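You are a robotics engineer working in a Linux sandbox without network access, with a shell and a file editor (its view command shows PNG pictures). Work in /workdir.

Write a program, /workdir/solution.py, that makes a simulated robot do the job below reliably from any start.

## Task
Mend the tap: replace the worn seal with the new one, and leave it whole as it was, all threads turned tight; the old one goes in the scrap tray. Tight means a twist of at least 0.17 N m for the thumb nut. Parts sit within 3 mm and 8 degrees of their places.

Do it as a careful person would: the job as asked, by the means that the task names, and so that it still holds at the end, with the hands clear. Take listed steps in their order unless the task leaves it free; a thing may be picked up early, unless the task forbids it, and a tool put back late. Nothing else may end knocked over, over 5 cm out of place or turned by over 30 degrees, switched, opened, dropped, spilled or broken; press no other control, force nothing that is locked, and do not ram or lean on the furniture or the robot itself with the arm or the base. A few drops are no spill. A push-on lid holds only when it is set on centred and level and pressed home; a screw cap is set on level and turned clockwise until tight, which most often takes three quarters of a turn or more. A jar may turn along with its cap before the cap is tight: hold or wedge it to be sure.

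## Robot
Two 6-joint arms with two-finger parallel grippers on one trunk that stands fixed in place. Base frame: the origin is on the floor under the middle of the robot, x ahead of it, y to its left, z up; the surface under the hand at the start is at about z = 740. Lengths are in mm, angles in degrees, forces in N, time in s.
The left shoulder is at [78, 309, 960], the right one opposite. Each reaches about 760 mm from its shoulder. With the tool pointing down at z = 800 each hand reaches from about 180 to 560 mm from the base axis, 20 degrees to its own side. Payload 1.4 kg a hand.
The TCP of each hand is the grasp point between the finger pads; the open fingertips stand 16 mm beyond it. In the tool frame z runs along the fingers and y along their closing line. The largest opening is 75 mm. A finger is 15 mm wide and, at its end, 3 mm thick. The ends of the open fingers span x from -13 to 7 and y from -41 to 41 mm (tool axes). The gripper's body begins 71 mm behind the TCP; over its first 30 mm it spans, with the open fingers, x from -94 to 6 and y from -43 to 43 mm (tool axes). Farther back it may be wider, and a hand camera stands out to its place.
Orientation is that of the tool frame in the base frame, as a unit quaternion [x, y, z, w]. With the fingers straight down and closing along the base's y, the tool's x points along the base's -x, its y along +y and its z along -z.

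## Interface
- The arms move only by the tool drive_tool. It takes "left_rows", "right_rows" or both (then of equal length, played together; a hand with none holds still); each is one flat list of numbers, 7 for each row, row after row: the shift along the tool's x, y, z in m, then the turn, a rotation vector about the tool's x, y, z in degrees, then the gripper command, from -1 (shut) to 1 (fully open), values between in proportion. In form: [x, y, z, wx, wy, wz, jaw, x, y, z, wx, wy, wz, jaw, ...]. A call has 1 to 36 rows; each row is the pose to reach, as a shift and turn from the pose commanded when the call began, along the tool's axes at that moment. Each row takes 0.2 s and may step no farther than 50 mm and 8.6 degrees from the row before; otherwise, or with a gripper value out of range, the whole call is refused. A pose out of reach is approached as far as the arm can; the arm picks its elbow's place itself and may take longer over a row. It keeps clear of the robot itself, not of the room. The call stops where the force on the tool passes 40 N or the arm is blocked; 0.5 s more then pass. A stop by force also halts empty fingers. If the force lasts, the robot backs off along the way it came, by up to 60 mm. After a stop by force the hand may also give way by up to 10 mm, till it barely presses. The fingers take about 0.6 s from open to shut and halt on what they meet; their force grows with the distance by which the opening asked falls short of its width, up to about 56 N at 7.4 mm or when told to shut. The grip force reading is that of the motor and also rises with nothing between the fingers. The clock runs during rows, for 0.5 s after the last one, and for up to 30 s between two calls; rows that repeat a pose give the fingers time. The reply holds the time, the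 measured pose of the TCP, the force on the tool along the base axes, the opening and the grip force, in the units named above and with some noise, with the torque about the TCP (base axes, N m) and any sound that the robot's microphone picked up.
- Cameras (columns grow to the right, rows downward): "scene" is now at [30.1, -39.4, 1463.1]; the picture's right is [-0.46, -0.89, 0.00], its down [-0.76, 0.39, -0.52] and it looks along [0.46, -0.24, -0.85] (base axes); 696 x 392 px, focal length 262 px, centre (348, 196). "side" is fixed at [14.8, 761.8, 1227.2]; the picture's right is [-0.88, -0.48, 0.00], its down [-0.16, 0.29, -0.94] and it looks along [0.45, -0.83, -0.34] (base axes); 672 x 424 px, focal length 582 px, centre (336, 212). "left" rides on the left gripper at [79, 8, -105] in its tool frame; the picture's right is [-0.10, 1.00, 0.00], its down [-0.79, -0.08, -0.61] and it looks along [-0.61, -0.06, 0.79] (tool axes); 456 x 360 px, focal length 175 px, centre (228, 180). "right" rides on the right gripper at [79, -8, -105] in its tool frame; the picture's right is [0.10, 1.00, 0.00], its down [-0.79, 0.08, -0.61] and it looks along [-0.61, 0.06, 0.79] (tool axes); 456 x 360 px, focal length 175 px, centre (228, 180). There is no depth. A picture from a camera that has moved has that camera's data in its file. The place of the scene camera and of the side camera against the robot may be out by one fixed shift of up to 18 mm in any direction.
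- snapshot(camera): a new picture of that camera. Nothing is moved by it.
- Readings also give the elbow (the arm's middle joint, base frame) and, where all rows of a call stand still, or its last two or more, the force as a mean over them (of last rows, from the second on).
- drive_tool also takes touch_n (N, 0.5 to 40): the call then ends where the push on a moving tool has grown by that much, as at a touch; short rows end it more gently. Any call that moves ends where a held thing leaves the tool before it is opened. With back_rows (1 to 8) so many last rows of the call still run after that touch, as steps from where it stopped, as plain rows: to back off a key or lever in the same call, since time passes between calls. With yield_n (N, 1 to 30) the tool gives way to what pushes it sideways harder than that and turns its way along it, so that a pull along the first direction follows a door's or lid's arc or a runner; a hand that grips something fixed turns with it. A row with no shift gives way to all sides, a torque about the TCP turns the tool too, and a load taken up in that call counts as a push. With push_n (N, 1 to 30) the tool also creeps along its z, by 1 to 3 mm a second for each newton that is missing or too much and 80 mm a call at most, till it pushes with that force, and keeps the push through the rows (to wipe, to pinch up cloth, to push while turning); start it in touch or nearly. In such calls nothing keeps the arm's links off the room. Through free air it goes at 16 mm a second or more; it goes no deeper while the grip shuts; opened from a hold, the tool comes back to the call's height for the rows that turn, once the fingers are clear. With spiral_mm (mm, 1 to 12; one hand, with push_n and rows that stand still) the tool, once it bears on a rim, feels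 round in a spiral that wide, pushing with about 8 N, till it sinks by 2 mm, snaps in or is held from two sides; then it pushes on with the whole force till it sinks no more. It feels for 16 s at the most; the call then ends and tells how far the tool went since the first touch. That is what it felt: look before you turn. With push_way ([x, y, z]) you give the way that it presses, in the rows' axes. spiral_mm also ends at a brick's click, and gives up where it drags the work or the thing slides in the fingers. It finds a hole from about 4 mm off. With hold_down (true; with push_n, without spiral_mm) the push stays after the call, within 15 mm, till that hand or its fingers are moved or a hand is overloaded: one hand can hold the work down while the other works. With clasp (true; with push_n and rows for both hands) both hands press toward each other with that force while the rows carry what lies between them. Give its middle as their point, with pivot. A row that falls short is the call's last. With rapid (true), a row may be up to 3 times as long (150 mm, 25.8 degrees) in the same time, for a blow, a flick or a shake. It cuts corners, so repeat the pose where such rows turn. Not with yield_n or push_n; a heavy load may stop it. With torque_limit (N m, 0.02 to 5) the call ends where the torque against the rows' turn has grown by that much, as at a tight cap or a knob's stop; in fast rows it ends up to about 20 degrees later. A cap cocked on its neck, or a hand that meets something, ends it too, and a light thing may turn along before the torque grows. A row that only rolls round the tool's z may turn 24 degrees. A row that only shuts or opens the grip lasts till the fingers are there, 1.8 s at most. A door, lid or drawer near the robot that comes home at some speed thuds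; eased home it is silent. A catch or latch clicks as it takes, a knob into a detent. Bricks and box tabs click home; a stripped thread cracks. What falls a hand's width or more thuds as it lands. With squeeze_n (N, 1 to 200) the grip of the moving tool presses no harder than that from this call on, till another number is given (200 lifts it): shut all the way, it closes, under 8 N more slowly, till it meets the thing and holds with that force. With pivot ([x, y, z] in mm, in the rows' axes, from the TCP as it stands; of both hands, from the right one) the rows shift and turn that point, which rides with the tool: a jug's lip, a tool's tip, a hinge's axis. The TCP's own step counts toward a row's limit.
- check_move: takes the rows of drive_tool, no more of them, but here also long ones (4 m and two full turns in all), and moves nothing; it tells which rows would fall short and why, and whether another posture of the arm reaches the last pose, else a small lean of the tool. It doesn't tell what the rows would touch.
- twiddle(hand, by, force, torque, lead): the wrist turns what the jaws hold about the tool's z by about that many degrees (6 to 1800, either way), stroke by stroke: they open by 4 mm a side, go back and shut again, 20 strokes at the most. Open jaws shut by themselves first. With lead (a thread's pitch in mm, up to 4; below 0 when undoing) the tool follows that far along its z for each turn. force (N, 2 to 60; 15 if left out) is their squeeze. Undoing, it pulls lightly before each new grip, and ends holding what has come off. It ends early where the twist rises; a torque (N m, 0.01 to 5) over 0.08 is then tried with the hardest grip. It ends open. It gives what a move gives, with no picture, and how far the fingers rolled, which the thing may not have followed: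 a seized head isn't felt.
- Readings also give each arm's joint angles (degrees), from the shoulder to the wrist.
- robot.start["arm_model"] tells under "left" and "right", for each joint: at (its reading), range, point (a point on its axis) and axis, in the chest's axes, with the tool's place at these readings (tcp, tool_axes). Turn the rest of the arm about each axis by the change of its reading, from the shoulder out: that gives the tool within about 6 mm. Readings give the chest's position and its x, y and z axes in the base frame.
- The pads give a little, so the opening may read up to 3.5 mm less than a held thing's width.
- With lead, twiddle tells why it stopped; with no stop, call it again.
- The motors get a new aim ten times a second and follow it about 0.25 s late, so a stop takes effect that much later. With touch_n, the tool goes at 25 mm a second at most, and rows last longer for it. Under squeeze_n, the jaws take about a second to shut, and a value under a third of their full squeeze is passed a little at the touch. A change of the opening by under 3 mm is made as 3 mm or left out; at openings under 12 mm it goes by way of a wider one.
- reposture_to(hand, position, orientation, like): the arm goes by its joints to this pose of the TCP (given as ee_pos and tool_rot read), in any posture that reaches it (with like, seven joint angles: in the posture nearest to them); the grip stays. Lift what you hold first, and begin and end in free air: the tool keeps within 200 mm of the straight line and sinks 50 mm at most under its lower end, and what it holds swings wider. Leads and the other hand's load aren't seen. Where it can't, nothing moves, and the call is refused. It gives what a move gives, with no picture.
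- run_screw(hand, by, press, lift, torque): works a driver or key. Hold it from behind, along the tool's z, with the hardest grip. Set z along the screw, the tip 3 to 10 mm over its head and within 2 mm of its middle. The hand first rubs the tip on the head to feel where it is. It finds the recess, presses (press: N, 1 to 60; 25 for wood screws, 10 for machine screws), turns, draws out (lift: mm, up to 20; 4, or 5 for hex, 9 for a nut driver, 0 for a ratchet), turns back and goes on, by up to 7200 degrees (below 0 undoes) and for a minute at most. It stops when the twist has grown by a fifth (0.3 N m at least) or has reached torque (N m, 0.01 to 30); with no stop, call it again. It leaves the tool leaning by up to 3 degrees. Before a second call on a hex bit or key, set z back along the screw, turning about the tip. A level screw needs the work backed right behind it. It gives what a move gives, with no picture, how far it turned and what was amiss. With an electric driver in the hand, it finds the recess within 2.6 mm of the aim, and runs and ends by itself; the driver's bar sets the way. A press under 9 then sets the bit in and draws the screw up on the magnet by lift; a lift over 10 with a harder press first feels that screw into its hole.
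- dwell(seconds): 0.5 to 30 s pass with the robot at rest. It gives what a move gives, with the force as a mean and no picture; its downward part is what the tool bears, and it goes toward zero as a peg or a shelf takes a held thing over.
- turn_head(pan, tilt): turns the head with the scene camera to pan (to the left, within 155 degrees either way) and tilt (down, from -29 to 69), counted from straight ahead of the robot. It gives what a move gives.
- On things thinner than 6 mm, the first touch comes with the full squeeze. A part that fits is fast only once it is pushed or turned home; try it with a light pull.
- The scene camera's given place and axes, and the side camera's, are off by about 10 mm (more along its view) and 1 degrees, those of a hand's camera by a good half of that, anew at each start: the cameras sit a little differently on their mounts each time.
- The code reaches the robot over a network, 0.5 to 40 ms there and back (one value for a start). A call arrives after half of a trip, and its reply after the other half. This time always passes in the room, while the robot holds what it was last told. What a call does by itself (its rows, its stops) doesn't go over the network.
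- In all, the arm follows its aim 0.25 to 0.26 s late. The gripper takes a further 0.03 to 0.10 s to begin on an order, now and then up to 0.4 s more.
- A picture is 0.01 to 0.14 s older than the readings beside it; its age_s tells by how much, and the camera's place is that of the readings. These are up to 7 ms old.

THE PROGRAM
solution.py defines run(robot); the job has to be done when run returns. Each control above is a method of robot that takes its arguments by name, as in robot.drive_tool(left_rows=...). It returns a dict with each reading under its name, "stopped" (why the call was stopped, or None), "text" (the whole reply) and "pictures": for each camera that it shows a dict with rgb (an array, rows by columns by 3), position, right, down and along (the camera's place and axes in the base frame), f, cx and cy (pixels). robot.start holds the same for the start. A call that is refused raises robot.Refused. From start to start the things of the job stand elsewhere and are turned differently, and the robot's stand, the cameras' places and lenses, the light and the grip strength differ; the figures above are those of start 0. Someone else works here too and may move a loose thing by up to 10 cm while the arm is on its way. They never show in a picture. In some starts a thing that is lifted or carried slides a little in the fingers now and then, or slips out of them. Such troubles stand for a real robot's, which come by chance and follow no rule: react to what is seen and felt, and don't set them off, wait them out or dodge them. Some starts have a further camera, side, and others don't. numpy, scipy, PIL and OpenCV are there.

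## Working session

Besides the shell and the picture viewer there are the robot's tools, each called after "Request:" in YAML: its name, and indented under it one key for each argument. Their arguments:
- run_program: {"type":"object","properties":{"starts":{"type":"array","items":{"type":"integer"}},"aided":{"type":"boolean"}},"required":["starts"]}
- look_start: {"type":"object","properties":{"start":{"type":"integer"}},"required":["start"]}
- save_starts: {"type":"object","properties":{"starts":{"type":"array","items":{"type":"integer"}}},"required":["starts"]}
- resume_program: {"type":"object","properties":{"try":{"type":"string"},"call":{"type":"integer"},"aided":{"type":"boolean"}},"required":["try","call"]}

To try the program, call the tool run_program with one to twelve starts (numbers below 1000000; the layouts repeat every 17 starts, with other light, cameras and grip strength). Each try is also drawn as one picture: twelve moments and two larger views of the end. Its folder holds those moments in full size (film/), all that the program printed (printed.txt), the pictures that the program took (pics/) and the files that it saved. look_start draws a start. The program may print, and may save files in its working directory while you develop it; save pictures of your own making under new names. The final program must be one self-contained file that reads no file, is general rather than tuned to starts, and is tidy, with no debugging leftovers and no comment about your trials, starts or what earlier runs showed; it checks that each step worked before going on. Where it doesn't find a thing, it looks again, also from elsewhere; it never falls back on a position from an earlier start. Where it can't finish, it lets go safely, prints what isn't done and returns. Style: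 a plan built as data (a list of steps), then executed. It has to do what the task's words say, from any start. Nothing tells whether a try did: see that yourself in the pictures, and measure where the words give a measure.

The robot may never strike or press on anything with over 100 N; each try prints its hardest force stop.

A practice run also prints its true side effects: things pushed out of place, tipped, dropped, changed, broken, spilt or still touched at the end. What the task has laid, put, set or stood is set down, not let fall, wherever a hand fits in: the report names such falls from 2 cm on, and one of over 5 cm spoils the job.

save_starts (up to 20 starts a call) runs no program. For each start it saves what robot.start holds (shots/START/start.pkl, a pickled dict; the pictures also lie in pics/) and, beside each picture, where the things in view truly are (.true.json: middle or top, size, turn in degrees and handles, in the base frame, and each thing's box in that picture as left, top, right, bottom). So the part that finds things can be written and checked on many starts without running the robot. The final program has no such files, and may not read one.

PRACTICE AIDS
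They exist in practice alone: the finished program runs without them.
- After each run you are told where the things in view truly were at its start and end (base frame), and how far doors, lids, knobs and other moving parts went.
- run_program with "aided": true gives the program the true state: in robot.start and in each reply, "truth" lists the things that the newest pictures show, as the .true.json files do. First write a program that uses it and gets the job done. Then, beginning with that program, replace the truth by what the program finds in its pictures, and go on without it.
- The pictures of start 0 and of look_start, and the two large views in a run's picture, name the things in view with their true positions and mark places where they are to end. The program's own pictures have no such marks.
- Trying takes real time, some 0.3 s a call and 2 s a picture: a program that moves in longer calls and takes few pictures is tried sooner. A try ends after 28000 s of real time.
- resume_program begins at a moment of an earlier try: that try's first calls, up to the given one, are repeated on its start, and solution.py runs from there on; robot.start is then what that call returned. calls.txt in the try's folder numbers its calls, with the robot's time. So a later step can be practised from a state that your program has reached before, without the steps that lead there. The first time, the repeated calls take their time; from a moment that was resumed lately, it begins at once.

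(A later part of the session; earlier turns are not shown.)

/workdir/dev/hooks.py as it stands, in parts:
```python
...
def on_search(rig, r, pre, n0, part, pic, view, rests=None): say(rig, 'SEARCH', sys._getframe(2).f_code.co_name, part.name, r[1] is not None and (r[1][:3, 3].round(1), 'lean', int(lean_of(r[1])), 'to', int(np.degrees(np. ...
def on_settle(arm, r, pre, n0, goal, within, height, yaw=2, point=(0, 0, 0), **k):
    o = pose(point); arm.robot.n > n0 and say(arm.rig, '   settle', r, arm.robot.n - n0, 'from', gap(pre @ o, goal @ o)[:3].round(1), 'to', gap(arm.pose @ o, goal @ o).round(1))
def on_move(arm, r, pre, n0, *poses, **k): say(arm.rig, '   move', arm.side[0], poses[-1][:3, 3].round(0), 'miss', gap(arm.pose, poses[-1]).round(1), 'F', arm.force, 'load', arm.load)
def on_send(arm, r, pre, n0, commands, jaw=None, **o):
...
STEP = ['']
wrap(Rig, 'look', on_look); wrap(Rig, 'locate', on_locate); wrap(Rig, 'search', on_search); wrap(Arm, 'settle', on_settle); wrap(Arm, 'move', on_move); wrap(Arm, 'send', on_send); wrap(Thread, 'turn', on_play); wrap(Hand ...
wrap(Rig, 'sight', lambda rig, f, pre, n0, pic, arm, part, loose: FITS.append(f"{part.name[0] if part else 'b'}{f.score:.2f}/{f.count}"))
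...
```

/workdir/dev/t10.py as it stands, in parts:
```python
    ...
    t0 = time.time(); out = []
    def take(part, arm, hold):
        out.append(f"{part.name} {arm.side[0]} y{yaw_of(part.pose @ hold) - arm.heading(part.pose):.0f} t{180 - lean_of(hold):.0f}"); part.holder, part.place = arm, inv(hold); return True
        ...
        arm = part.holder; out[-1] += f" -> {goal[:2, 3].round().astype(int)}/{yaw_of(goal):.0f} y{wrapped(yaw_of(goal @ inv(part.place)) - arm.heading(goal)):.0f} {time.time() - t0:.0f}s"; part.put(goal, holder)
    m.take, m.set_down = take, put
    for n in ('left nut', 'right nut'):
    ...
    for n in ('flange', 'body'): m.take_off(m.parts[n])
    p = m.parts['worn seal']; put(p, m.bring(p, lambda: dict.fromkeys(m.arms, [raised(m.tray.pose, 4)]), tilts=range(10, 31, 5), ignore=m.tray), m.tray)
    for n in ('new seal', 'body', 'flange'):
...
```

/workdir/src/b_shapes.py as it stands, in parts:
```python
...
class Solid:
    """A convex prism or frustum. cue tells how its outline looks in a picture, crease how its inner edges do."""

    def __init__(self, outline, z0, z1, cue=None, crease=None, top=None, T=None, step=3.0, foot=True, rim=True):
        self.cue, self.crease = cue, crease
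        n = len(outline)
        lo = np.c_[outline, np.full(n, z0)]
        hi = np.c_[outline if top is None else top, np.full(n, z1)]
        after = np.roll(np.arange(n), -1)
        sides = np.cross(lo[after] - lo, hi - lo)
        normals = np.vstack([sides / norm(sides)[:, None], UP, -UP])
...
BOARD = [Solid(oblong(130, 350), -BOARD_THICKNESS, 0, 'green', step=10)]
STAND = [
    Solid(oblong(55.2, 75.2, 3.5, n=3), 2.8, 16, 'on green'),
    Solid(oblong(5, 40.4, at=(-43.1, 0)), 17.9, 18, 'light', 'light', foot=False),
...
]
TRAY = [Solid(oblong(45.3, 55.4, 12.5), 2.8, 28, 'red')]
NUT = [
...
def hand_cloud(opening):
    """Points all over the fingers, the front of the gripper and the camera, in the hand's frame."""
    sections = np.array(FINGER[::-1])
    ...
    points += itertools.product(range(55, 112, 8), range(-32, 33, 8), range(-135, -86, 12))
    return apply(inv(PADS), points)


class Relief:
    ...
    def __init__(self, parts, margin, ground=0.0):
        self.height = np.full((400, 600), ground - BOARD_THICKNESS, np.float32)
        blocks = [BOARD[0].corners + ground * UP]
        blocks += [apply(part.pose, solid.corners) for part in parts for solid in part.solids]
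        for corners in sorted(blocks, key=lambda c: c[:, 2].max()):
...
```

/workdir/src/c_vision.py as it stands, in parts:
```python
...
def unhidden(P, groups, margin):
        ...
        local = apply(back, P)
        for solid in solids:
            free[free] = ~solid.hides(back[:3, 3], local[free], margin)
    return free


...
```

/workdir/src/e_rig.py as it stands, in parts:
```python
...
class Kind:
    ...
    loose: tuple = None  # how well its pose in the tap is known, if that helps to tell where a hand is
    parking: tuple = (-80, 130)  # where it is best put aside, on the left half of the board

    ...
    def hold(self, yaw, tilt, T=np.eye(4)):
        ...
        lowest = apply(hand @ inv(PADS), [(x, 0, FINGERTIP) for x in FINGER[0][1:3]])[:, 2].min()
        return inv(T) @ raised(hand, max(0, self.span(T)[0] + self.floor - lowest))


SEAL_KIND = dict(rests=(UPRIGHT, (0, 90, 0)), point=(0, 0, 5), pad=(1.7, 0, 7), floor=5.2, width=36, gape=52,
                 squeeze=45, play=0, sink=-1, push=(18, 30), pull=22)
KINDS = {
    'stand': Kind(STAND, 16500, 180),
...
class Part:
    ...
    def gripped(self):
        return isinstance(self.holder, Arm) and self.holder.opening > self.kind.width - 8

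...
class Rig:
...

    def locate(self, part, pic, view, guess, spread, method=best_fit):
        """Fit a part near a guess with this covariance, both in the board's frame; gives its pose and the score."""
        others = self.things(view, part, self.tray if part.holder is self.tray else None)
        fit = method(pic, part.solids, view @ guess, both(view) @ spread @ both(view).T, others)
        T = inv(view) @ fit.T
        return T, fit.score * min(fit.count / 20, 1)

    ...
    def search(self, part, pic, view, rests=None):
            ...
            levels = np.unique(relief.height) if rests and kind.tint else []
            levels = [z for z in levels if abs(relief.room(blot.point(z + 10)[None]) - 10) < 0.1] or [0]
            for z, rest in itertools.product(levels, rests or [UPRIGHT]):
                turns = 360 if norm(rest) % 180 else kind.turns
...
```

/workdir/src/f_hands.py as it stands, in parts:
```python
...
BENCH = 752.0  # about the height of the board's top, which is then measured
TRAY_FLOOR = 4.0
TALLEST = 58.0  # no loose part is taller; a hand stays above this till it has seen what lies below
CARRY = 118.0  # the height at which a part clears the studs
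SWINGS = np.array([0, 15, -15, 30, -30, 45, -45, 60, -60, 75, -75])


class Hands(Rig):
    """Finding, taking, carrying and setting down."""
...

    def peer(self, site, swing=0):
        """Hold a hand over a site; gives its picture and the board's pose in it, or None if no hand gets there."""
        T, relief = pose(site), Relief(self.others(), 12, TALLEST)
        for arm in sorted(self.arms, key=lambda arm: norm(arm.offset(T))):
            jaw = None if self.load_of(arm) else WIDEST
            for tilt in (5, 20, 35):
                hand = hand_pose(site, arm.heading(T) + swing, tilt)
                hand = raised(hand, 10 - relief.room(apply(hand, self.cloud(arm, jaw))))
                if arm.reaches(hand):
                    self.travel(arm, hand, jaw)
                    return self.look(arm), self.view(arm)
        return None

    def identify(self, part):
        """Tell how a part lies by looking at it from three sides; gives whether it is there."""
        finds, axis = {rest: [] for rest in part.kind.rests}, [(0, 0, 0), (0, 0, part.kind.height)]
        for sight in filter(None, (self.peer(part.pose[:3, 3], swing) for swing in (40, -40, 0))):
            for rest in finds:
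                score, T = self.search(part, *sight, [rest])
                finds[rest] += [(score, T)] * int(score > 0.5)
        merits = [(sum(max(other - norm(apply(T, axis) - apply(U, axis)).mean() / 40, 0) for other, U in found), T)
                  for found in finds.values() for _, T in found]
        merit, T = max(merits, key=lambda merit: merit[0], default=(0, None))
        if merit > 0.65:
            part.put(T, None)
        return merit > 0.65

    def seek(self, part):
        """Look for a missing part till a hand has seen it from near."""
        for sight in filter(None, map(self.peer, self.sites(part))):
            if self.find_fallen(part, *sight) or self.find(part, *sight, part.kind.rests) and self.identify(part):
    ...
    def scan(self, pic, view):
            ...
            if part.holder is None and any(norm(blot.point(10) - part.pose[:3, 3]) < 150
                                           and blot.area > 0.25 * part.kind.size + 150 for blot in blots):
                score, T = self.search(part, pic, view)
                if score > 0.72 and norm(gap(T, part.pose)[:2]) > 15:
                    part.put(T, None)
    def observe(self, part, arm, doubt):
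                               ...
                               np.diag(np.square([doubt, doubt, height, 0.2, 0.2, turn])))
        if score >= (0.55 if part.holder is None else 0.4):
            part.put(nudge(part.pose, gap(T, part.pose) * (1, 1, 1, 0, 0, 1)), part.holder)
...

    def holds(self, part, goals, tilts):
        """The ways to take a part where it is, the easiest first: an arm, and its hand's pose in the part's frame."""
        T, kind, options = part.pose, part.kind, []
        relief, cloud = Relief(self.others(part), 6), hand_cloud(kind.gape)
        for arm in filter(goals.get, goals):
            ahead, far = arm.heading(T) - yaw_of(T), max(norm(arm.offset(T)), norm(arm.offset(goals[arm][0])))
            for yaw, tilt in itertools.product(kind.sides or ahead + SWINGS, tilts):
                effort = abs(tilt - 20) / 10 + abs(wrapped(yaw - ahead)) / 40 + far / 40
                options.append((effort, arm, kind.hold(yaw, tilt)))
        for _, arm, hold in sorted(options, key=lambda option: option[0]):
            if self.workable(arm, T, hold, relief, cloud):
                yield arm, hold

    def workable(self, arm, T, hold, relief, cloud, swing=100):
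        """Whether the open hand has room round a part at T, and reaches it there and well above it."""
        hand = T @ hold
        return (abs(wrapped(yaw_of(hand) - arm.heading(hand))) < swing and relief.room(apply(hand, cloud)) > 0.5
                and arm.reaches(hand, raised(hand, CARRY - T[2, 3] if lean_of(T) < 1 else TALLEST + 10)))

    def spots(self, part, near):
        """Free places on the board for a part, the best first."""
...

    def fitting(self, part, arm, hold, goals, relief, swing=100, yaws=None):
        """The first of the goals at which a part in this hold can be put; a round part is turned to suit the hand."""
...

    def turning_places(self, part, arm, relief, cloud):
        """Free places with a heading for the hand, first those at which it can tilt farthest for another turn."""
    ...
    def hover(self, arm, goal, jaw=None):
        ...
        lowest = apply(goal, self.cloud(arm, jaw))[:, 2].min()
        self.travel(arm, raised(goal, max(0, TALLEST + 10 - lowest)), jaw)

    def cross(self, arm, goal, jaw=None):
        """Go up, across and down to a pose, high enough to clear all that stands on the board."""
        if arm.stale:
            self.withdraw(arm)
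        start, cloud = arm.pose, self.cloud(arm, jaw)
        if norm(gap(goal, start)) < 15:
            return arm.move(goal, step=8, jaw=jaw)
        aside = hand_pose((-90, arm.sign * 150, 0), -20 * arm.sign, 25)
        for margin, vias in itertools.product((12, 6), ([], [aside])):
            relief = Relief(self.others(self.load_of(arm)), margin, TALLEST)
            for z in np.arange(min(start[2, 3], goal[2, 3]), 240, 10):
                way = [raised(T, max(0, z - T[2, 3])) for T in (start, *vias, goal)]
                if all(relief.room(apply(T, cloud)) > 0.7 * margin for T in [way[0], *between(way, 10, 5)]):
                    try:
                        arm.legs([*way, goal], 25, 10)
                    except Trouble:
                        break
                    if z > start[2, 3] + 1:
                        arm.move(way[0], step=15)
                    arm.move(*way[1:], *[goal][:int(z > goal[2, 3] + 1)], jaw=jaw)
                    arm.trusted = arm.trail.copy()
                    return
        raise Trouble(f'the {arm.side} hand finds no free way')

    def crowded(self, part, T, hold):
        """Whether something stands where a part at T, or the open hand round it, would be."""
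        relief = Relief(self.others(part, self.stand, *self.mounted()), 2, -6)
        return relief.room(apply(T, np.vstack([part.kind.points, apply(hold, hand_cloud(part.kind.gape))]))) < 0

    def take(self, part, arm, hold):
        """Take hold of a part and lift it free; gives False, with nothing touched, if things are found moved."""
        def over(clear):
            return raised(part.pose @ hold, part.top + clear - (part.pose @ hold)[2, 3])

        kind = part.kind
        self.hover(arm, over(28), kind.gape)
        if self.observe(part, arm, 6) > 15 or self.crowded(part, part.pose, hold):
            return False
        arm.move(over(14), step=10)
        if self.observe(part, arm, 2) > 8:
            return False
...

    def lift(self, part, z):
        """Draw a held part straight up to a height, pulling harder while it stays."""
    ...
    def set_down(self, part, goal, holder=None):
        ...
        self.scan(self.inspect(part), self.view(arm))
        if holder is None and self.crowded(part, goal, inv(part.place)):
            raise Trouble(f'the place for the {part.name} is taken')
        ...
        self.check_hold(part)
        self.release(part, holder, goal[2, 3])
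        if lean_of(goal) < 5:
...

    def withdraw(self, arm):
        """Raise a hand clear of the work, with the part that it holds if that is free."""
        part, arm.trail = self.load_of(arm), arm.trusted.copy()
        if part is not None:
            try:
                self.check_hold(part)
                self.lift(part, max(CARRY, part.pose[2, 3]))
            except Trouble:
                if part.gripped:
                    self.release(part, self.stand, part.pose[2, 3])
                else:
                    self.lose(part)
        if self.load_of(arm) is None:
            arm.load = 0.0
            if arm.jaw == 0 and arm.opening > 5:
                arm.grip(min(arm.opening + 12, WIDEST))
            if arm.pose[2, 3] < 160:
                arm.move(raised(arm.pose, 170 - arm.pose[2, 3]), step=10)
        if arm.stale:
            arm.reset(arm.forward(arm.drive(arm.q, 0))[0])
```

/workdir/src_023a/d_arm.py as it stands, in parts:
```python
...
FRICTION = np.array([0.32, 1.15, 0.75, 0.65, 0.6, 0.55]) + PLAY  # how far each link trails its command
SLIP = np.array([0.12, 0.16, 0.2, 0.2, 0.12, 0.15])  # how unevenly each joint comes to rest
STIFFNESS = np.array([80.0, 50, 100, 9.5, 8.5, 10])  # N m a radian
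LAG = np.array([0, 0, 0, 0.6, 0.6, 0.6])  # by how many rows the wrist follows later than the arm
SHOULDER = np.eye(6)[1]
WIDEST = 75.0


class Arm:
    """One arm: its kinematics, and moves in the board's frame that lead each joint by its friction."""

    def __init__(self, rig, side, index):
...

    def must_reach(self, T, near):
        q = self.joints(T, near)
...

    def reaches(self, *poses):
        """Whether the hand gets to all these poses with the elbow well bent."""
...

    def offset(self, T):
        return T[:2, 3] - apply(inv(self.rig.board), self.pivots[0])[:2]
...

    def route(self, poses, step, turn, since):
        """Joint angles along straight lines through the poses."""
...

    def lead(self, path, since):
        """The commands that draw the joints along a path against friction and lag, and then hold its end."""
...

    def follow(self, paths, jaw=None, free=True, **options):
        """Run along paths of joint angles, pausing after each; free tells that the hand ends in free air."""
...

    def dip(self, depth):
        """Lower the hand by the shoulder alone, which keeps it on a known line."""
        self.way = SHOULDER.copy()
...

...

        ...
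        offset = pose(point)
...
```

```bash
cd /workdir/dev && cat moved.py | cut -c1-200; python3 moved.py 2>&1 | cut -c1-170 | tail -30; cat t24.py | cut -c1-220
```

```text
# moved.py NNN : parts believed to rest on the board whose true place differs by over 12 mm
from load import *
TRUE = {'left nut': 'thumb nut', 'right nut': 'thumb nut', 'flange': 'nozzle flange', 'body': 'valve body', 'stand': 'tap stand', 'tray': 'scrap tray'}
MID = {'body': (-5.5, -16, 17), 'flange': (0, 0, 29), 'stand': (0, 0, 52), 'tray': (0, 0, 14)}
for f in sorted(glob.glob(f'/workdir/runs/{sys.argv[1]}_*/log.pkl')):
    log = pickle.load(open(f, 'rb')); b = None; last = {}; told = set()
    for i, e in enumerate(log):
        tr = e['truth'] or []
        b = next((np.array(t['centre']) + (0, 0, 6) for t in tr if t['name'] == 'green parts board'), b)
        for k, T in e['parts'].items():
            c = [t for t in tr if t['name'] == TRUE.get(k, k)]
            if not c or b is None or T[2, 3] > 5 or ('nut' in k and len(c) < 2): continue
            t = min(c, key=lambda t: norm(np.array(t['centre']) - b - apply(T, MID.get(k, (0, 0, 7)))))
            d = np.array(t['centre']) - b - apply(T, MID.get(k, (0, 0, 7)))
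            if norm(d) > 12 and k not in told: told.add(k); print(f.split('/')[3], k, 'look', i, 'n', e['n'], e['tag'], 'by', d.round(0), 'tilt', t['tilt'], 'last right at', last.get(k))
            if norm(d) < 12: last[k] = (i, e['n'], e['tag']); told.discard(k)
Traceback (most recent call last):
  File "/workdir/dev/moved.py", line 5, in <module>
    for f in sorted(glob.glob(f'/workdir/runs/{sys.argv[1]}_*/log.pkl')):
                                               ~~~~~~~~^^^
IndexError: list index out of range
# righting planner: chains of regrasps, with the way across checked
from t15 import *
rng = np.random.default_rng(1)
for run in sys.argv[1:]:
    log = getlog(run); e = [e for e in log if e['tag'] == 'take_off flange'][0]
    for name, rest in (('right nut', 1), ('right nut', 2), ('right nut', 3), ('new seal', 1), ('flange', 1)):
        outs = []; t0 = time.time(); n = 0
        for trial in range(4):
            m = rig_of(e, int(run[3:])); p = m.parts[name]; out = ''
            for a in m.arms:
                a.q = a.joints(inv(m.board) @ m.resting(a))
                def move(*poses, a=a, step=25, turn=5, **k): a.q = a.legs(poses, step, turn)[-1][-1]
                a.move = move
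            site = m.spots(p, (rng.uniform(-90, 90), rng.uniform(-200, 200)))[0][:3, 3]
            p.put(p.kind.lying(site, rot(rng.uniform(0, 360) * UP) @ rot(p.kind.rests[rest])), None)
            for k in range(4):
                if not p.tipped: break
                r = m.plan_righting(p); n += 1
                if not r: out += f' None@{p.pose[:2, 3].round()}'; break
                arm, hold, goal = r
                out += f' {arm.side[0]}{180 - lean_of(p.pose @ hold):.0f}/{180 - lean_of(goal @ hold):.0f}>{lean_of(goal):.0f}'
                try:
                    m.hover(arm, raised(p.pose @ hold, 40), p.kind.gape); arm.move(p.pose @ hold); p.put(p.pose, arm); arm.move(raised(arm.pose, 24))
                    m.hover(arm, raised(goal, 20) @ hold); arm.move(goal @ hold)
                except Trouble as t: out += ' ' + str(t); break
                rests = norm(np.array(p.kind.rests)); to = rests[np.abs(rests - lean_of(goal)).argmin()]
                axis = np.cross(UP, goal[:3, 2]); axis /= max(norm(axis), 1e-9)
                p.put(p.kind.lying(apply(goal, p.kind.points.mean(0)) * (1, 1, 0), rot(axis * (to - lean_of(goal))) @ goal[:3, :3]), None)
                arm.move(raised(arm.pose, 30))
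            outs.append(out)
        print(run, name, norm(p.kind.rests[rest]), outs, f'{(time.time() - t0) / max(n, 1):.1f}s', flush=True)
```

```bash
cd /workdir/dev && python3 moved.py '02[0-3]' 2>&1 | cut -c1-170 | tail -30
```

```text
020_start17 right nut look 24 n 111 unscrew right nut by [-11. 226.  90.] tilt 0 last right at None
020_start17 worn seal look 67 n 291 scrap worn seal by [-12. -18.  -2.] tilt 0 last right at (66, 289, 'scrap worn seal')
020_start17 worn seal look 81 n 326 scrap worn seal by [-1. 29. -2.] tilt 0 last right at (80, 324, 'scrap worn seal')
020_start18 body look 53 n 244 mount new seal by [-43.  45.  -0.] tilt 0 last right at (52, 240, 'scrap worn seal')
020_start24 right nut look 23 n 97 unscrew right nut by [  5. 230.  90.] tilt 0 last right at None
020_start33 right nut look 27 n 138 unscrew right nut by [164.  22.   1.] tilt 180 last right at None
022_start34 left nut look 49 n 261 mount new seal by [71. 13.  1.] tilt 0 last right at (48, 258, 'scrap worn seal')
022_start42 new seal look 7 n 16 cal by [67. -9. -1.] tilt 0 last right at (6, 14, 'survey None')
022_start43 body look 59 n 361 mount new seal by [ 62. -17.  -0.] tilt 0 last right at (58, 357, 'scrap worn seal')
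022_start50 left nut look 13 n 54 unscrew left nut by [ -2. 232.  90.] tilt 0 last right at None
023_start55 stand look 32 n 241 unscrew right nut by [ -53. -106.    0.] tilt 0 last right at (31, 239, 'unscrew right nut')
023_start59 left nut look 16 n 109 unscrew left nut by [ -6. 222.  90.] tilt 0 last right at None
023_start59 left nut look 27 n 143 unscrew left nut by [  3. 220.  90.] tilt 0 last right at (19, 115, 'unscrew left nut')
023_start60 tray look 29 n 214 unscrew right nut by [  1. -24.   0.] tilt 0 last right at (28, 209, 'unscrew right nut')
023_start60 right nut look 29 n 214 unscrew right nut by [-27.  24.   1.] tilt 90 last right at None
```

```bash
cd /workdir && cp -r src src_023b && cat > dev/e2.py <<'EOF'
from ed import *
# ---- shapes
sub(B, '''    """A convex prism or frustum. cue tells how its outline looks in a picture, crease how its inner edges do."""

    def __init__(self, outline, z0, z1, cue=None, crease=None, top=None, T=None, step=3.0, foot=True, rim=True):
        self.cue, self.crease = cue, crease
''', '''    """A convex prism or frustum. cue tells how its outline looks in a picture, crease how its inner edges do.

    A hollow one only has an outline: it hides nothing and stands in no hand's way.
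    """

    def __init__(self, outline, z0, z1, cue=None, crease=None, top=None, T=None, step=3.0, foot=True, rim=True,
                 hollow=False):
        self.cue, self.crease, self.hollow = cue, crease, hollow
''')
sub(B, "TRAY = [Solid(oblong(45.3, 55.4, 12.5), 2.8, 28, 'red')]", '''TRAY_FLOOR = 4.0
TRAY = [
    Solid(oblong(45.3, 55.4, 12.5), 2.8, 28, 'red', hollow=True),
    Solid(oblong(43, 53, 12), 3, TRAY_FLOOR, step=20),
    *(Solid(oblong(1, 47, at=(x, 0)), 3, 27.5, step=20) for x in (43.6, -43.6)),
    *(Solid(oblong(37, 1, at=(0, y)), 3, 27.5, step=20) for y in (53.7, -53.7)),
]''')
sub(F, "TRAY_FLOOR = 4.0\n", "")
sub(B, '"""Points all over the fingers, the front of the gripper and the camera, in the hand\'s frame."""', '"""Points all over the fingers, the gripper, its camera and the wrist, in the hand\'s frame."""')
sub(B, '''    return apply(inv(PADS), points)
''', '''    points += [(x, y, z) for x, y in disc(45, (-44, 0), 16) for z in range(-260, -70, 15)]
    return apply(inv(PADS), points)
''')
sub(B, "for part in parts for solid in part.solids]", "for part in parts for solid in part.solids if not solid.hollow]")
sub(B, '''        blocks = [BOARD[0].corners + ground * UP]
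''', '''        blocks = [BOARD[0].corners + ground * UP, BEYOND.corners]
''')
sub(B, "STAND = [\n", "BEYOND = Solid(oblong(50, 600, at=(260, 0)), 0, 300, step=300)  # what stands behind the board is left alone\nSTAND = [\n")
sub(C, '''        for solid in solids:
            free[free] = ~solid.hides(back[:3, 3], local[free], margin)
''', '''        for solid in solids:
            if not solid.hollow:
                free[free] = ~solid.hides(back[:3, 3], local[free], margin)
''')
# ---- arm
sub(D, "SLIP = np.array([0.12, 0.16, 0.2, 0.2, 0.12, 0.15])", "SLIP = np.array([0.12, 0.16, 0.3, 0.2, 0.12, 0.15])")
sub(D, "SHOULDER = np.eye(6)[1]\n", "PACE = np.array([3.5, 3.5, 5, 5, 6, 7])  # how far each joint turns in a row of a long move\nSHOULDER = np.eye(6)[1]\nSTRAIGHT, BENT = 38.0, 58.0  # the elbow is never straighter than the first, and steadier from the second on\n")
block(D, "    def reaches(self, *poses):", "    def offset(self, T):", '''    def bend(self, *poses):
        """How far the elbow stays bent at all these poses; 0 if one is out of reach."""
        return min(0 if q is None else q[2] for q in map(self.joints, poses))

''')
block(D, "    def route(self, poses, step, turn, since):", "    def lead(self, path, since):", '''    def line(self, since, goal, step, turn):
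        """Joint angles that take the hand along a straight line."""
        path = [since]
        for T in between([self.pose_at(since), goal], step, turn):
            path.append(self.must_reach(T, path[-1]))
        return path[1:]

    def climb(self, q, z):
        """Joint angles from q up to a height: straight up while the elbow allows, then by the shoulder alone."""
        path = [q]
        while self.pose_at(q)[2, 3] < z - 1:
            above = self.joints(raised(self.pose_at(q), 10), q)
            q = self.swung(q, 10) if above is None or above[2] < STRAIGHT else above
            path.append(q)
        return path

    def swung(self, q, rise):
        """The joint angles after the shoulder alone has lifted the hand from q."""
        return q + SHOULDER * rise / self.forward(q)[1][2, 1]

    def above(self, T, rise):
        """The pose from which the shoulder alone lowers the hand to T."""
        return self.pose_at(self.swung(self.must_reach(T, self.q), rise))

''')
block(D, "    def follow(self, paths, jaw=None, free=True, **options):", "    def dip(self, depth):", '''    def follow(self, *paths, jaw=None, free=True, **options):
        """Run along paths of joint angles, pausing after each; free tells that the hand ends in free air."""
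        before, since, commands = self.q, self.q, []
        for path in filter(len, paths):
            commands += self.lead(path, since)
            since = path[-1]
        if commands:
            self.send(commands + commands[-1:], jaw, **options)
            self.q = self.q - (self.way != 0) * (self.slack + self.way * PLAY)
            if free:
                self.learn(commands[-1], ((self.q - self.turned) * self.way > 0.4) & (np.abs(self.q - before) > 0.4))

    def move(self, goal, step=25.0, turn=5.0, **options):
        """Move along a straight line."""
        self.follow(self.line(self.q, goal, step, turn), **options)

''')
sub(D, '''        fall = -SHOULDER * depth / self.forward(self.q)[1][2, 1]
        self.send([self.drive(self.q + share * fall, self.way) for share in (0.25, 0.5, 0.75, 1, 1)])''',
'''        self.send([self.drive(self.swung(self.q, -share * depth), self.way) for share in (0.25, 0.5, 0.75, 1, 1)])''')
sub(D, '''    def settle(self, goal, within, height, yaw=2.0, point=(0, 0, 0), tries=6):
        """Bring a point of the hand to where it is at the goal, moving as few joints as will do."""
''', '''    def settle(self, goal, within, height, yaw=2.0, point=(0, 0, 0), tries=10, relent=0.14):
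        """Bring a point of the hand to where it is at the goal, moving as few joints as will do.

        From the third try on, the tolerances widen by relent with each.
        """
''')
sub(D, '''        for _ in range(tries):
            miss = gap(goal @ offset, self.pose @ offset) * scale
            if max(norm(miss[:2]), abs(miss[2]), norm(miss[3:5]), abs(miss[5])) < 1:
''', '''        for count in range(tries):
            miss = gap(goal @ offset, self.pose @ offset) * scale
            if max(norm(miss[:2]), abs(miss[2]), norm(miss[3:5]), abs(miss[5])) < 1 + relent * max(count - 1, 0):
''')
sub(D, "\n\nclass Arm:", '''

def glide(start, end):
    """Joint angles on a straight way between two sets of them, setting off and arriving gently."""
    share = np.linspace(0, 1, int(1.5 * np.max(np.abs(end - start) / PACE)) + 4)[1:, None]
    return list(start + (end - start) * share ** 2 * (3 - 2 * share))


class Arm:''')
# ---- rig
sub(E, "self.holder.opening > self.kind.width - 8", "self.holder.opening > 6")
sub(E, "push=(18, 30)", "push=(18, 24)")
sub(E, '''        others = self.things(view, part, self.tray if part.holder is self.tray else None)
        fit = method(pic, part.solids, view @ guess, both(view) @ spread @ both(view).T, others)
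''', '''        fit = best_fit(pic, part.solids, view @ guess, both(view) @ spread @ both(view).T, self.things(view, part))
''')
sub(E, "guess, spread, method=best_fit):", "guess, spread):")
sub(E, '''        T = inv(view) @ fit.T
        return T, fit.score * min(fit.count / 20, 1)''', '''        return inv(view) @ fit.T, fit.score * min(fit.count / 20, 1)''')
sub(E, '''            levels = [z for z in levels if abs(relief.room(blot.point(z + 10)[None]) - 10) < 0.1] or [0]
''', '''            levels = {0, *(z for z in levels if z < STUD_TOP and relief.under(blot.point(z + 10)[None]) == z)}
''')
sub(E, "    parking: tuple = (-80, 130)", "    parking: tuple = (-80, 130)")
sub(E, '''        return inv(T) @ raised(hand, max(0, self.span(T)[0] + self.floor - lowest))
''', '''        return inv(T) @ raised(hand, max(0, self.span(T)[0] + self.floor - lowest))

    def girth(self, hold):
        """How wide it is between the fingers in a hold, and the point of it that is midway between them."""
        return (self.height, self.height / 2 * UP) if abs(hold[2, 1]) > 0.9 else (self.width, self.point)
''')
# ---- hands
sub(F, "SWINGS = np.array(", "EASE = [(65, BENT), (100, 50), (100, STRAIGHT)]  # how far a hand may be turned aside, and the least bend of its elbow\nSWINGS = np.array(")
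block(F, "    def peer(self, site, swing=0):", "    def seek(self, part):", '''    def peer(self, site, swing=0):
        """Hold a hand over a site; gives its picture and the board's pose in it, or None if no hand gets there."""
        T, relief = pose(site), Relief(self.others(), 12, TALLEST)
        for arm in sorted(self.arms, key=lambda arm: norm(arm.offset(T))):
            jaw = None if self.load_of(arm) else WIDEST
            for tilt in (5, 20, 35):
                hand = hand_pose(site, arm.heading(T) + swing, tilt)
                hand = raised(hand, HEADROOM - relief.room(apply(hand, self.cloud(arm, jaw))))
                if arm.bend(hand) > STRAIGHT:
                    self.travel(arm, hand, jaw)
                    pic = self.look(arm)
                    self.scan(pic, self.view(arm))
                    return pic, self.view(arm)
        return None

    def identify(self, part):
        """Tell how a part lies by looking at it from three sides; gives whether it is there."""
        sights = list(filter(None, (self.peer(part.pose[:3, 3], swing) for swing in (40, -40, 0))))
        finds = [self.search(part, *sight, [rest]) for sight in sights for rest in part.kind.rests]
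        spread, best = np.diag(np.square([1.5, 1.5, 0.5, 0.2, 0.2, 2])), (0.5, None)
        for guess in (T for score, T in finds if score > 0.5):
            fits = [self.locate(part, *sight, guess, spread) for sight in sights]
            merit = np.mean([score - norm(gap(T, guess)[:3]) / 50 for T, score in fits])
            if merit > best[0]:
                best = merit, nudge(guess, np.median([gap(T, guess) for T, _ in fits], 0) * (1, 1, 0, 0, 0, 1))
        if best[1] is not None:
            part.put(best[1], None)
        return best[1] is not None

''')
sub(F, "CARRY = 118.0", "HEADROOM = 16.0  # how far above everything a hand travels\nCARRY = 118.0")
sub(F, '''                                           and blot.area > 0.25 * part.kind.size + 150 for blot in blots):''', '''                                           and blot.area > min(0.25 * part.kind.size + 150, 700) for blot in blots):''')
sub(F, "if score > 0.72 and norm(gap(T, part.pose)[:2]) > 15:", "if score > 0.75 and norm(gap(T, part.pose)[:2]) > 8:")
sub(F, "if score >= (0.55 if part.holder is None else 0.4):", "if score >= (0.5 if part.holder is None else 0.4):")
block(F, "    def holds(self, part, goals, tilts):", "    def spots(self, part, near):", '''    def holds(self, part, goals, tilts):
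        """The ways to take a part where it is, the easiest first: an arm, and its hand's pose in the part's frame."""
        T, kind, options = part.pose, part.kind, []
        for arm in filter(goals.get, goals):
            ahead, far = arm.heading(T) - yaw_of(T), max(norm(arm.offset(T)), norm(arm.offset(goals[arm][0])))
            for yaw, tilt in itertools.product(kind.sides or ahead + SWINGS, tilts):
                effort = abs(tilt - 20) / 10 + abs(wrapped(yaw - ahead)) / 40 + far / 40
                options.append((effort, arm, kind.hold(yaw, tilt)))
        options.sort(key=lambda option: option[0])
        for margin in (6, 2):
            relief, cloud = Relief(self.others(part), margin), hand_cloud(kind.gape)
            yield from ((arm, hold) for _, arm, hold in options if self.workable(arm, T, hold, relief, cloud))

    def workable(self, arm, T, hold, relief, cloud, ease=EASE[-1]):
        """Whether the open hand has room round a part at T, and reaches it there and well above it."""
        hand, rise = T @ hold, min(CARRY + 14 - T[2, 3], TALLEST + HEADROOM)
        return (abs(wrapped(yaw_of(hand) - arm.heading(hand))) < ease[0] and relief.room(apply(hand, cloud)) > 0.5
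                and arm.bend(hand) > ease[1] and arm.bend(raised(hand, rise)) > STRAIGHT)

''')
block(F, "    def fitting(self, part, arm, hold, goals", "    def turning_places(", '''    def fitting(self, part, arm, hold, goals, relief, ease=EASE[-1], yaws=None):
        """The first of the goals at which a part in this hold can be put; a round part is turned to suit the hand."""
        cloud = hand_cloud(part.kind.gape)
        for goal in goals:
            turns = np.array(yaws or arm.heading(goal) + SWINGS) - yaw_of(goal @ hold)
            for turn in [0] if part.kind.turns else turns:
                turned = nudge(goal, np.r_[0, 0, 0, turn * UP])
                if self.workable(arm, turned, hold, relief, cloud, ease):
                    return turned
        return None

    def plan(self, part, goals, tilts=range(10, 41, 5), yaws=None, ignore=None):
        """An arm, a hold and a goal for moving a part, or None; goals holds the poses to choose from for each arm."""
        relief = Relief(self.others(part, ignore), 6)
        holds = list(itertools.islice(self.holds(part, goals, tilts), 40))
        for ease, (arm, hold) in itertools.product(EASE, holds):
            if arm.bend(part.pose @ hold) > ease[1]:
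                goal = self.fitting(part, arm, hold, goals[arm], relief, ease, yaws)
                if goal is not None:
                    return arm, hold, goal
        return None

    def plan_righting(self, part):
        """An arm, a hold and a goal that turn a fallen part toward its feet as far as a hand can, or None.

        If the fingers have no room for that, the part is taken by its faces and laid in the open.
        """
        T, kind, options, tilts = part.pose, part.kind, [], np.linspace(-38, 38, 7)
        relief, tight, cloud = Relief(self.others(part), 6), Relief(self.others(part), 2), hand_cloud(kind.gape)
        rests, yaws = norm(np.array(kind.rests)), np.degrees(np.arctan2(T[1, 2], T[0, 2])) + np.arange(0, 360, 22.5)
        for arm in self.arms:
            places = self.turning_places(part, arm, relief, cloud)
            for yaw, first, back in itertools.product(yaws, tilts, (0, 2.5)):
                hold = kind.hold(yaw, first, T) @ pose((0, 0, -back))
                skew, near = abs(hold[2, 1]), min(solid.distance(apply(hold, cloud)).min() for solid in part.solids)
                if not 0.46 < skew < 0.98 and near > 1 and self.workable(arm, T, hold, tight, cloud):
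                    cramped = relief.room(apply(T @ hold, cloud)) < 0.5
                    for last in tilts:
                        turned = hand_pose(UPRIGHT, 0, last) @ inv(hold)
                        off = np.abs(rests - lean_of(turned))
                        strain = back + (abs(first - 15) + abs(last - 15)) / 8 + 60 * cramped
                        effort = rests[off.argmin()] + off.min() / 3 + 250 * skew + strain
                        options += [(effort, arm, hold, turned, places)] * int(off.min() < kind.topple)
        for _, arm, hold, turned, places in sorted(options, key=lambda option: option[0]):
            for place in places:
                goal = kind.lying(place[:3, 3], (place @ turned)[:3, :3])
                if self.workable(arm, goal, hold, relief, cloud):
                    return arm, hold, goal
        return None

''')
sub(F, "TALLEST + 10 - lowest", "TALLEST + HEADROOM - lowest")
block(F, "    def cross(self, arm, goal, jaw=None):", "    def lift(self, part, z):", '''    def cross(self, arm, goal, jaw=None):
        """Go up, across and down to a pose, high enough to clear all that stands on the board."""
        if arm.stale:
            self.withdraw(arm)
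        if norm(gap(goal, arm.pose)) < 15:
            return arm.move(goal, step=8, jaw=jaw)
        relief, cloud = Relief(self.others(self.load_of(arm)), 12, TALLEST), self.cloud(arm, jaw)
        up, down = [arm.q], [arm.must_reach(goal)]
        for z in np.arange(min(arm.pose[2, 3], goal[2, 3]), 280, 10):
            up, down = up + arm.climb(up[-1], z)[1:], down + arm.climb(down[-1], z)[1:]
            across = glide(up[-1], down[-1])
            if all(relief.room(apply(arm.pose_at(q), cloud)) > HEADROOM - 1 for q in across):
                arm.follow(up[1:])
                arm.follow(across, down[-2::-1], jaw=jaw)
                if norm(gap(arm.pose, goal)[:3]) > 20:
                    raise Trouble(f'the {arm.side} hand is held up')
                arm.trusted = arm.trail.copy()
                return
        raise Trouble(f'the {arm.side} hand finds no free way')

    def crowded(self, part, points):
        """Whether something loose, other than the part, stands where these points are."""
        return Relief(self.others(part, self.stand, *self.mounted()), 0).room(points) < -4

    def take(self, part, arm, hold):
        """Take hold of a part and lift it free; gives False, with nothing touched, if things are found moved."""
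        def over(clear):
            return raised(part.pose @ hold, part.top + clear - (part.pose @ hold)[2, 3])

        kind, (width, middle) = part.kind, part.kind.girth(hold)
        self.hover(arm, over(28), kind.gape)
        if self.observe(part, arm, 6) > 15 or self.crowded(part, apply(part.pose @ hold, hand_cloud(kind.gape))):
            return False
        arm.move(over(14), step=10)
        if self.observe(part, arm, 2) > 8:
            return False
        arm.settle(over(14), 2.5, 3)
        arm.move(raised(part.pose @ hold, 4), step=6, free=False)
        if self.observe(part, arm, 2) > 8:
            return False
        arm.settle(arm.above(part.pose @ hold, 4), 1.0, 1.5, tries=6)
        arm.settle(part.pose @ hold, 1.5, 0.9)
        if norm(gap(arm.pose, part.pose @ hold)[:3]) > 4.5:
            raise Trouble(f'the fingers do not get round the {part.name}')
        arm.grip(0, squeeze_n=kind.squeeze)
        if abs(arm.opening - width + 2) > 5:
            raise Trouble(f'the fingers missed the {part.name}')
        mounted, z = part.holder is self.stand, part.pose[2, 3]
        part.put(part.pose, arm)
        part.place[1, 3] -= apply(part.place, middle)[1]
        self.inspect(part, z)
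        self.lift(part, part.entry + 10 if mounted else z + 20)
        return True

''')
block(F, "        if holder is None and self.crowded(part, goal, inv(part.place)):", "        self.release(part, holder, goal[2, 3])", '''        if self.crowded(part, apply(goal @ inv(part.place), self.cloud(arm, part.kind.gape))):
            raise Trouble(f'the place for the {part.name} is taken')
        arm.move(raised(goal, 20) @ inv(part.place), step=12)
        self.inspect(part)
        arm.move(raised(goal, 5) @ inv(part.place), step=5, free=False)
        for arm.load in (0.0, -2.0, -4.0):
            arm.move(raised(goal, -2.5) @ inv(part.place), step=2.5, free=False)
            self.check_hold(part)
            if part.kind.span(part.pose)[0] < part.kind.span(goal)[0] + 2.5:
                break
        else:
            raise Trouble(f'the {part.name} does not come down')
''')
block(F, "    def withdraw(self, arm):", None, '''    def withdraw(self, arm):
        """Raise a hand clear of the work, with the part that it holds if that is free."""
        part, arm.trail = self.load_of(arm), arm.trusted.copy()
        if part is not None and part.gripped and self.engaged(part):
            try:
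                self.lift(part, part.entry + 10)
            except Trouble:
                if part.gripped and self.engaged(part):
                    self.release(part, self.stand, part.pose[2, 3])
        if self.load_of(arm) and not part.gripped:
            self.lose(part)
        arm.load = part.kind.weight if self.load_of(arm) else 0.0
        if not self.load_of(arm) and arm.jaw == 0 and arm.opening > 5:
            arm.grip(min(arm.opening + 12, WIDEST))
        arm.follow(arm.climb(arm.q, 170)[1:])
        if arm.stale:
            arm.reset(arm.forward(arm.drive(arm.q, 0))[0])

    def engaged(self, part):
        """Whether a part is on the studs or in its seat."""
        return norm(gap(part.pose, self.stand.pose @ part.home)[:2]) < 10 and part.pose[2, 3] < part.entry + 3
''')
sub(D, "    def must_reach(self, T, near):", "    def must_reach(self, T, near=None):")
# ---- job
block(G, "    def lean(self, least=26):", "    def hand(self, yaw, z=None):", '''    def lean(self, least=26):
        """Lean the hand as its reach needs, and at least so far that it clears the nozzle; gives the tilt."""
        options, yaws = [], np.linspace(self.low, self.high, 3)
        for tilt in range(least, 53, 2):
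            self.hold = self.nut.kind.hold(0, tilt)
            low, high = (self.arm.bend(*(self.hand(yaw, z) for yaw in yaws)) for z in (95, CARRY + 15))
            options += [(max(BENT - low, 0) + 3 * max(tilt - 42, 0), tilt)] * int(high > STRAIGHT)
        if not options:
            raise Trouble(f'the {self.nut.name} is out of reach')
        self.hold = self.nut.kind.hold(0, min(options)[1])
        return min(options)[1]

''')
sub(G, "arm.follow([path[1:]], jaw, free=jaw > 0, rapid=True, **options)", "arm.follow(path[1:], jaw=jaw, free=jaw > 0, rapid=True, **options)")
sub(G, "self.hand(first), 2.2, 1.8, 6, tries=3)", "self.hand(first), 2.2, 1.8, 6, tries=4)")
block(G, "            self.idle.append(self.arm.torque[2])", "        raise Trouble(f'the {self.nut.name} does not run down')", '''            self.idle.append(self.arm.torque[2])
            stiff = self.idle[-1] > np.median(self.idle) + 0.11
            if count % 7 == 0 or self.height < home + (1.6 if stiff else 0.1):
                self.centre(self.high)
                if self.height < home + (1.6 if stiff else 0.5):
                    return
''')
sub(G, '''slips once it is seated."""
''', '''slips once it is seated."""
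        home = self.nut.home[2, 3]
''')
block(G, "    def put_aside(self, part):", "    def fetch(self, part", '''    def put_aside(self, part):
        """Set a held part on a free place of the board, on its feet if the hold allows it."""
        arm, spots = part.holder, self.parking(part)[part.holder]
        spots += [part.kind.lying(spot[:3, 3], part.pose[:3, :3]) for spot in spots]
        goal = self.fitting(part, arm, inv(part.place), spots, Relief(self.others(part), 6, -6))
        if goal is None:
            raise Trouble(f'there is no room for the {part.name}')
        self.set_down(part, goal)

''')
sub(G, "aim = arm.swung(aside @ hand(part.entry), 4)", "aim = arm.above(aside @ hand(part.entry), 4)")
sub(G, "0.6 if part.kind.turns else 4, part.place[:3, 3])", "0.6 if part.kind.turns else 4, part.place[:3, 3], 6, 0)")
sub(G, "arm.move(arm.swung(arm.pose, 10), step=4, free=False)", "arm.move(arm.above(arm.pose, 10), step=4, free=False)")
sub(G, "if part.pose[2, 3] < home + 0.7:", "if part.pose[2, 3] < home + 1.2:")
sub(G, "if part.tipped or part.pose[2, 3] > 8:", "if part.tipped or part.pose[2, 3] > 2.5:")
sub(G, '''                              tilts=range(10, 31, 5), ignore=self.tray)''', '''                              tilts=range(10, 31, 5))''')
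sub(G, "Relief(self.others(part, self.tray), 6, -6))", "Relief(self.others(part), 6, -6))")
sub(H, "def on_move(arm, r, pre, n0, *poses, **k): say(arm.rig, '   move', arm.side[0], poses[-1][:3, 3].round(0), 'miss', gap(arm.pose, poses[-1]).round(1), 'F', arm.force, 'load', arm.load)",
 "def on_move(arm, r, pre, n0, *paths, **k):\n    if any(map(len, paths)) and not k.get('rapid'): T = arm.pose_at([p for p in paths if len(p)][-1][-1]); say(arm.rig, '   move', arm.side[0], T[:3, 3].round(0), 'miss', gap(arm.pose, T).round(1), 'F', arm.force, 'load', arm.load, 'q3', round(arm.q[2]))")
sub(H, "wrap(Arm, 'move', on_move)", "wrap(Arm, 'follow', on_move)")
sub(H, "point=(0, 0, 0), **k):", "point=(0, 0, 0), *a, **k):")
EOF
cd dev && python3 e2.py && cd .. && grep -n "reaches\|\.legs\|\.route\|swung" src/*.py; awk 'length > 120 {print FILENAME": "FNR}' src/*.py; ./build.sh dev/hooks.py dev/lim.py
```

```text
src/d_arm.py:195:            q = self.swung(q, 10) if above is None or above[2] < STRAIGHT else above
src/d_arm.py:199:    def swung(self, q, rise):
src/d_arm.py:205:        return self.pose_at(self.swung(self.must_reach(T, self.q), rise))
src/d_arm.py:237:        self.send([self.drive(self.swung(self.q, -share * depth), self.way) for share in (0.25, 0.5, 0.75, 1, 1)])
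src/e_rig.py:35:        """How low and how high it reaches at a pose."""
src/f_hands.py:195:        """Whether the open hand has room round a part at T, and reaches it there and well above it."""
```

```bash
cd /workdir/dev && cat > e2.py <<'EOF'
from ed import *
block(F, "        if self.load_of(arm) and not part.gripped:", "        if arm.stale:\n            arm.reset(arm.forward", '''        if not self.load_of(arm) and arm.jaw == 0 and arm.opening > 5:
            arm.grip(min(arm.opening + 12, WIDEST))
        arm.load = part.kind.weight if self.load_of(arm) and part.gripped else 0.0
        arm.follow(arm.climb(arm.q, 170)[1:])
        if self.load_of(arm) and not part.gripped:
            self.lose(part)
''')
sub('t24.py', '''                def move(*poses, a=a, step=25, turn=5, **k): a.q = a.legs(poses, step, turn)[-1][-1]
                a.move = move''', '''                def follow(*paths, a=a, **k):
                    for p_ in paths:
                        if len(p_): a.q = p_[-1]
                a.follow = follow''')
sub('t10.py', "tilts=range(10, 31, 5), ignore=m.tray)", "tilts=range(10, 31, 5))")
block('t10.py', "    def take(part, arm, hold):", "    m.take, m.set_down", '''    for a in m.arms:
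        a.q = a.joints(inv(m.board) @ m.resting(a))
        def follow(*paths, a=a, **k):
            for p_ in paths:
                if len(p_): a.q = p_[-1]; a.top = max(getattr(a, 'top', 0), a.pose[2, 3]); a.rows = getattr(a, 'rows', 0) + len(p_)
        a.follow = follow
    def take(part, arm, hold):
        m.hover(arm, raised(part.pose @ hold, part.top + 28 - (part.pose @ hold)[2, 3]), part.kind.gape); arm.move(part.pose @ hold); q3 = arm.q[2]
        out.append(f"{part.name} {arm.side[0]} y{yaw_of(part.pose @ hold) - arm.heading(part.pose):.0f} t{180 - lean_of(hold):.0f} q{q3:.0f}"); z = part.entry + 14 if part.holder is m.stand else 24; part.holder, part.place = arm, inv(hold); arm.move(raised(arm.pose, z - part.pose[2, 3])); arm.top = arm.rows = 0; return True
    def put(part, goal, holder=None):
        arm = part.holder; hand = goal @ inv(part.place)
        m.hover(arm, raised(hand, part.entry + 14 - goal[2, 3] if holder is m.stand else 20)); rows = arm.rows; arm.move(hand)
        out[-1] += f" -> {goal[:2, 3].round().astype(int)}/{yaw_of(goal):.0f} y{wrapped(yaw_of(hand) - arm.heading(goal)):.0f} q{arm.q[2]:.0f} top {arm.top:.0f} rows {rows} {time.time() - t0:.0f}s"; part.put(goal, holder); arm.move(raised(arm.pose, part.top + 18 - arm.pose[2, 3]))
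''')
EOF
python3 e2.py && (python3 t10.py 0 9 8 > /tmp/a.txt 2>&1 & python3 t10.py 1 7 16 > /tmp/b.txt 2>&1; wait; cat /tmp/a.txt /tmp/b.txt)
```

```text
0 [472. -50.]
   left nut l y44 t26 q66 -> [-45 195]/-31 y0 q120 top 171 rows 30 0s
   right nut r y56 t26 q83 -> [ -90 -180]/-70 y0 q138 top 141 rows 23 1s
   flange r y15 t20 q74 -> [  45 -150]/-90 y-56 q81 top 166 rows 24 1s
   body l y-50 t30 q62 -> [  0 150]/90 y26 q104 top 146 rows 25 1s
   worn seal r y15 t20 q82 -> [   0 -265]/-48 y0 q109 top 140 rows 27 2s
   new seal r y0 t20 q72 -> [0 0]/-8 y15 q82 top 140 rows 28 2s
   body l y26 t30 q104 -> [0 0]/-0 y-50 q62 top 146 rows 30 2s
   flange r y-15 t20 q89 -> [0 0]/-0 y56 q65 top 166 rows 29 2s
   left nut l y0 t22 q115 -> [ 0 46]/-0 y44 q60 top 171 rows 36 3s
   right nut r y0 t18 q129 -> [  0 -46]/-0 y56 q75 top 141 rows 28 3s
9 [522. 100.]
   left nut l y26 t26 q83 -> [-90 180]/-11 y0 q127 top 171 rows 26 0s
   right nut r y45 t42 q56 -> [ -90 -180]/-51 y0 q129 top 141 rows 30 1s
   flange l y0 t20 q65 -> [-30 165]/-0 y-19 q100 top 166 rows 17 1s
   body l y-67 t20 q61 -> [-30 300]/90 y-13 q99 top 130 rows 21 1s
   worn seal l y-30 t20 q71 -> [ -90 -105]/14 y0 q86 top 140 rows 21 11s
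   worn seal r y0 t20 q89 -> [   0 -265]/-8 y0 q86 top 90 rows 17 11s
   new seal l y0 t20 q77 -> [0 0]/-56 y-30 q71 top 140 rows 28 11s
   body l y-13 t20 q99 -> [0 0]/-0 y-67 q61 top 136 rows 26 11s
   flange l y0 t20 q101 -> [0 0]/-0 y19 q64 top 166 rows 23 12s
   left nut l y-0 t18 q118 -> [ 0 46]/-0 y26 q69 top 171 rows 33 12s
   right nut r y0 t42 q129 -> [  0 -46]/-0 y45 q56 top 141 rows 35 13s
8 [522.  50.]
   left nut l y32 t26 q74 -> [-45 135]/-23 y0 q111 top 171 rows 24 0s
   right nut r y49 t38 q61 -> [ -90 -180]/-57 y0 q131 top 141 rows 28 1s
   flange l y0 t25 q66 -> [ 75 165]/-0 y-19 q66 top 166 rows 17 1s
   body l y-62 t30 q61 -> [-45 270]/90 y-3 q120 top 130 rows 25 2s
   worn seal l y-30 t20 q60 -> [ -90 -105]/15 y0 q73 top 140 rows 21 8s
   worn seal r y0 t20 q99 -> [   0 -265]/-8 y0 q90 top 90 rows 17 8s
   new seal l y0 t20 q122 -> [0 0]/-48 y-30 q60 top 140 rows 37 8s
   body l y-3 t30 q120 -> [0 0]/-0 y-62 q61 top 136 rows 30 9s
   flange l y0 t25 q68 -> [0 0]/-0 y19 q64 top 166 rows 22 9s
   left nut l y0 t24 q108 -> [ 0 46]/-0 y32 q71 top 171 rows 29 9s
   right nut r y0 t38 q131 -> [  0 -46]/-0 y49 q61 top 141 rows 33 10s
1 [472. 100.]
   left nut l y28 t26 q98 -> [-90 120]/-22 y0 q138 top 171 rows 25 0s
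   right nut r y41 t34 q66 -> [ -90 -180]/-48 y0 q132 top 141 rows 27 1s
   flange l y0 t20 q84 -> [ 75 165]/-0 y-22 q80 top 166 rows 18 1s
   body l y-64 t20 q82 -> [-45 270]/90 y-11 q120 top 130 rows 21 1s
   worn seal r y15 t30 q61 -> [   0 -265]/-41 y0 q116 top 140 rows 31 4s
   new seal l y0 t20 q135 -> [0 0]/-55 y-30 q89 top 140 rows 31 4s
   body l y-11 t20 q120 -> [0 0]/-0 y-64 q82 top 136 rows 26 4s
   flange l y0 t20 q82 -> [0 0]/-0 y22 q83 top 166 rows 23 4s
   left nut l y0 t18 q129 -> [ 0 46]/-0 y28 q87 top 171 rows 30 5s
   right nut r y0 t34 q132 -> [  0 -46]/-0 y41 q66 top 141 rows 32 5s
7 [422.   0.]
   left nut l y43 t26 q93 -> [-90 180]/-32 y0 q146 top 171 rows 30 0s
   right nut r y47 t26 q92 -> [ -90 -180]/-58 y0 q146 top 141 rows 24 1s
   flange r y15 t20 q79 -> [  45 -150]/-90 y-56 q94 top 166 rows 24 1s
   body l y-50 t20 q81 -> [ 15 150]/90 y22 q109 top 146 rows 24 1s
   worn seal r y15 t20 q86 -> [   0 -265]/-49 y0 q122 top 140 rows 28 2s
   new seal l y-30 t20 q113 -> [0 0]/-12 y-15 q86 top 140 rows 29 2s
   body l y22 t20 q109 -> [0 0]/-0 y-50 q81 top 146 rows 29 2s
   flange r y-15 t20 q100 -> [0 0]/-0 y56 q70 top 166 rows 29 2s
   left nut l y0 t18 q137 -> [ 0 46]/-0 y43 q84 top 171 rows 34 2s
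   right nut r y-0 t18 q137 -> [  0 -46]/0 y47 q84 top 141 rows 28 3s
16 [422. 100.]
   left nut l y31 t26 q111 -> [-90 180]/-12 y0 q152 top 171 rows 27 0s
   right nut r y38 t26 q72 -> [ -90 -180]/-43 y0 q133 top 141 rows 25 1s
   flange l y0 t20 q98 -> [-30 165]/-0 y-23 q128 top 166 rows 19 1s
   body l y-61 t20 q98 -> [ 15 285]/90 y-13 q116 top 146 rows 25 1s
   worn seal r y15 t25 q67 -> [   0 -265]/-42 y0 q123 top 140 rows 30 2s
   new seal l y0 t20 q115 -> [0 0]/-43 y-15 q105 top 140 rows 29 2s
   body l y-13 t20 q116 -> [0 0]/-0 y-61 q98 top 146 rows 30 2s
   flange l y0 t20 q129 -> [0 0]/-0 y23 q97 top 166 rows 24 2s
   left nut l y-0 t18 q143 -> [ 0 46]/-0 y31 q102 top 171 rows 31 3s
   right nut r y0 t22 q129 -> [  0 -46]/-0 y38 q65 top 141 rows 31 3s
```

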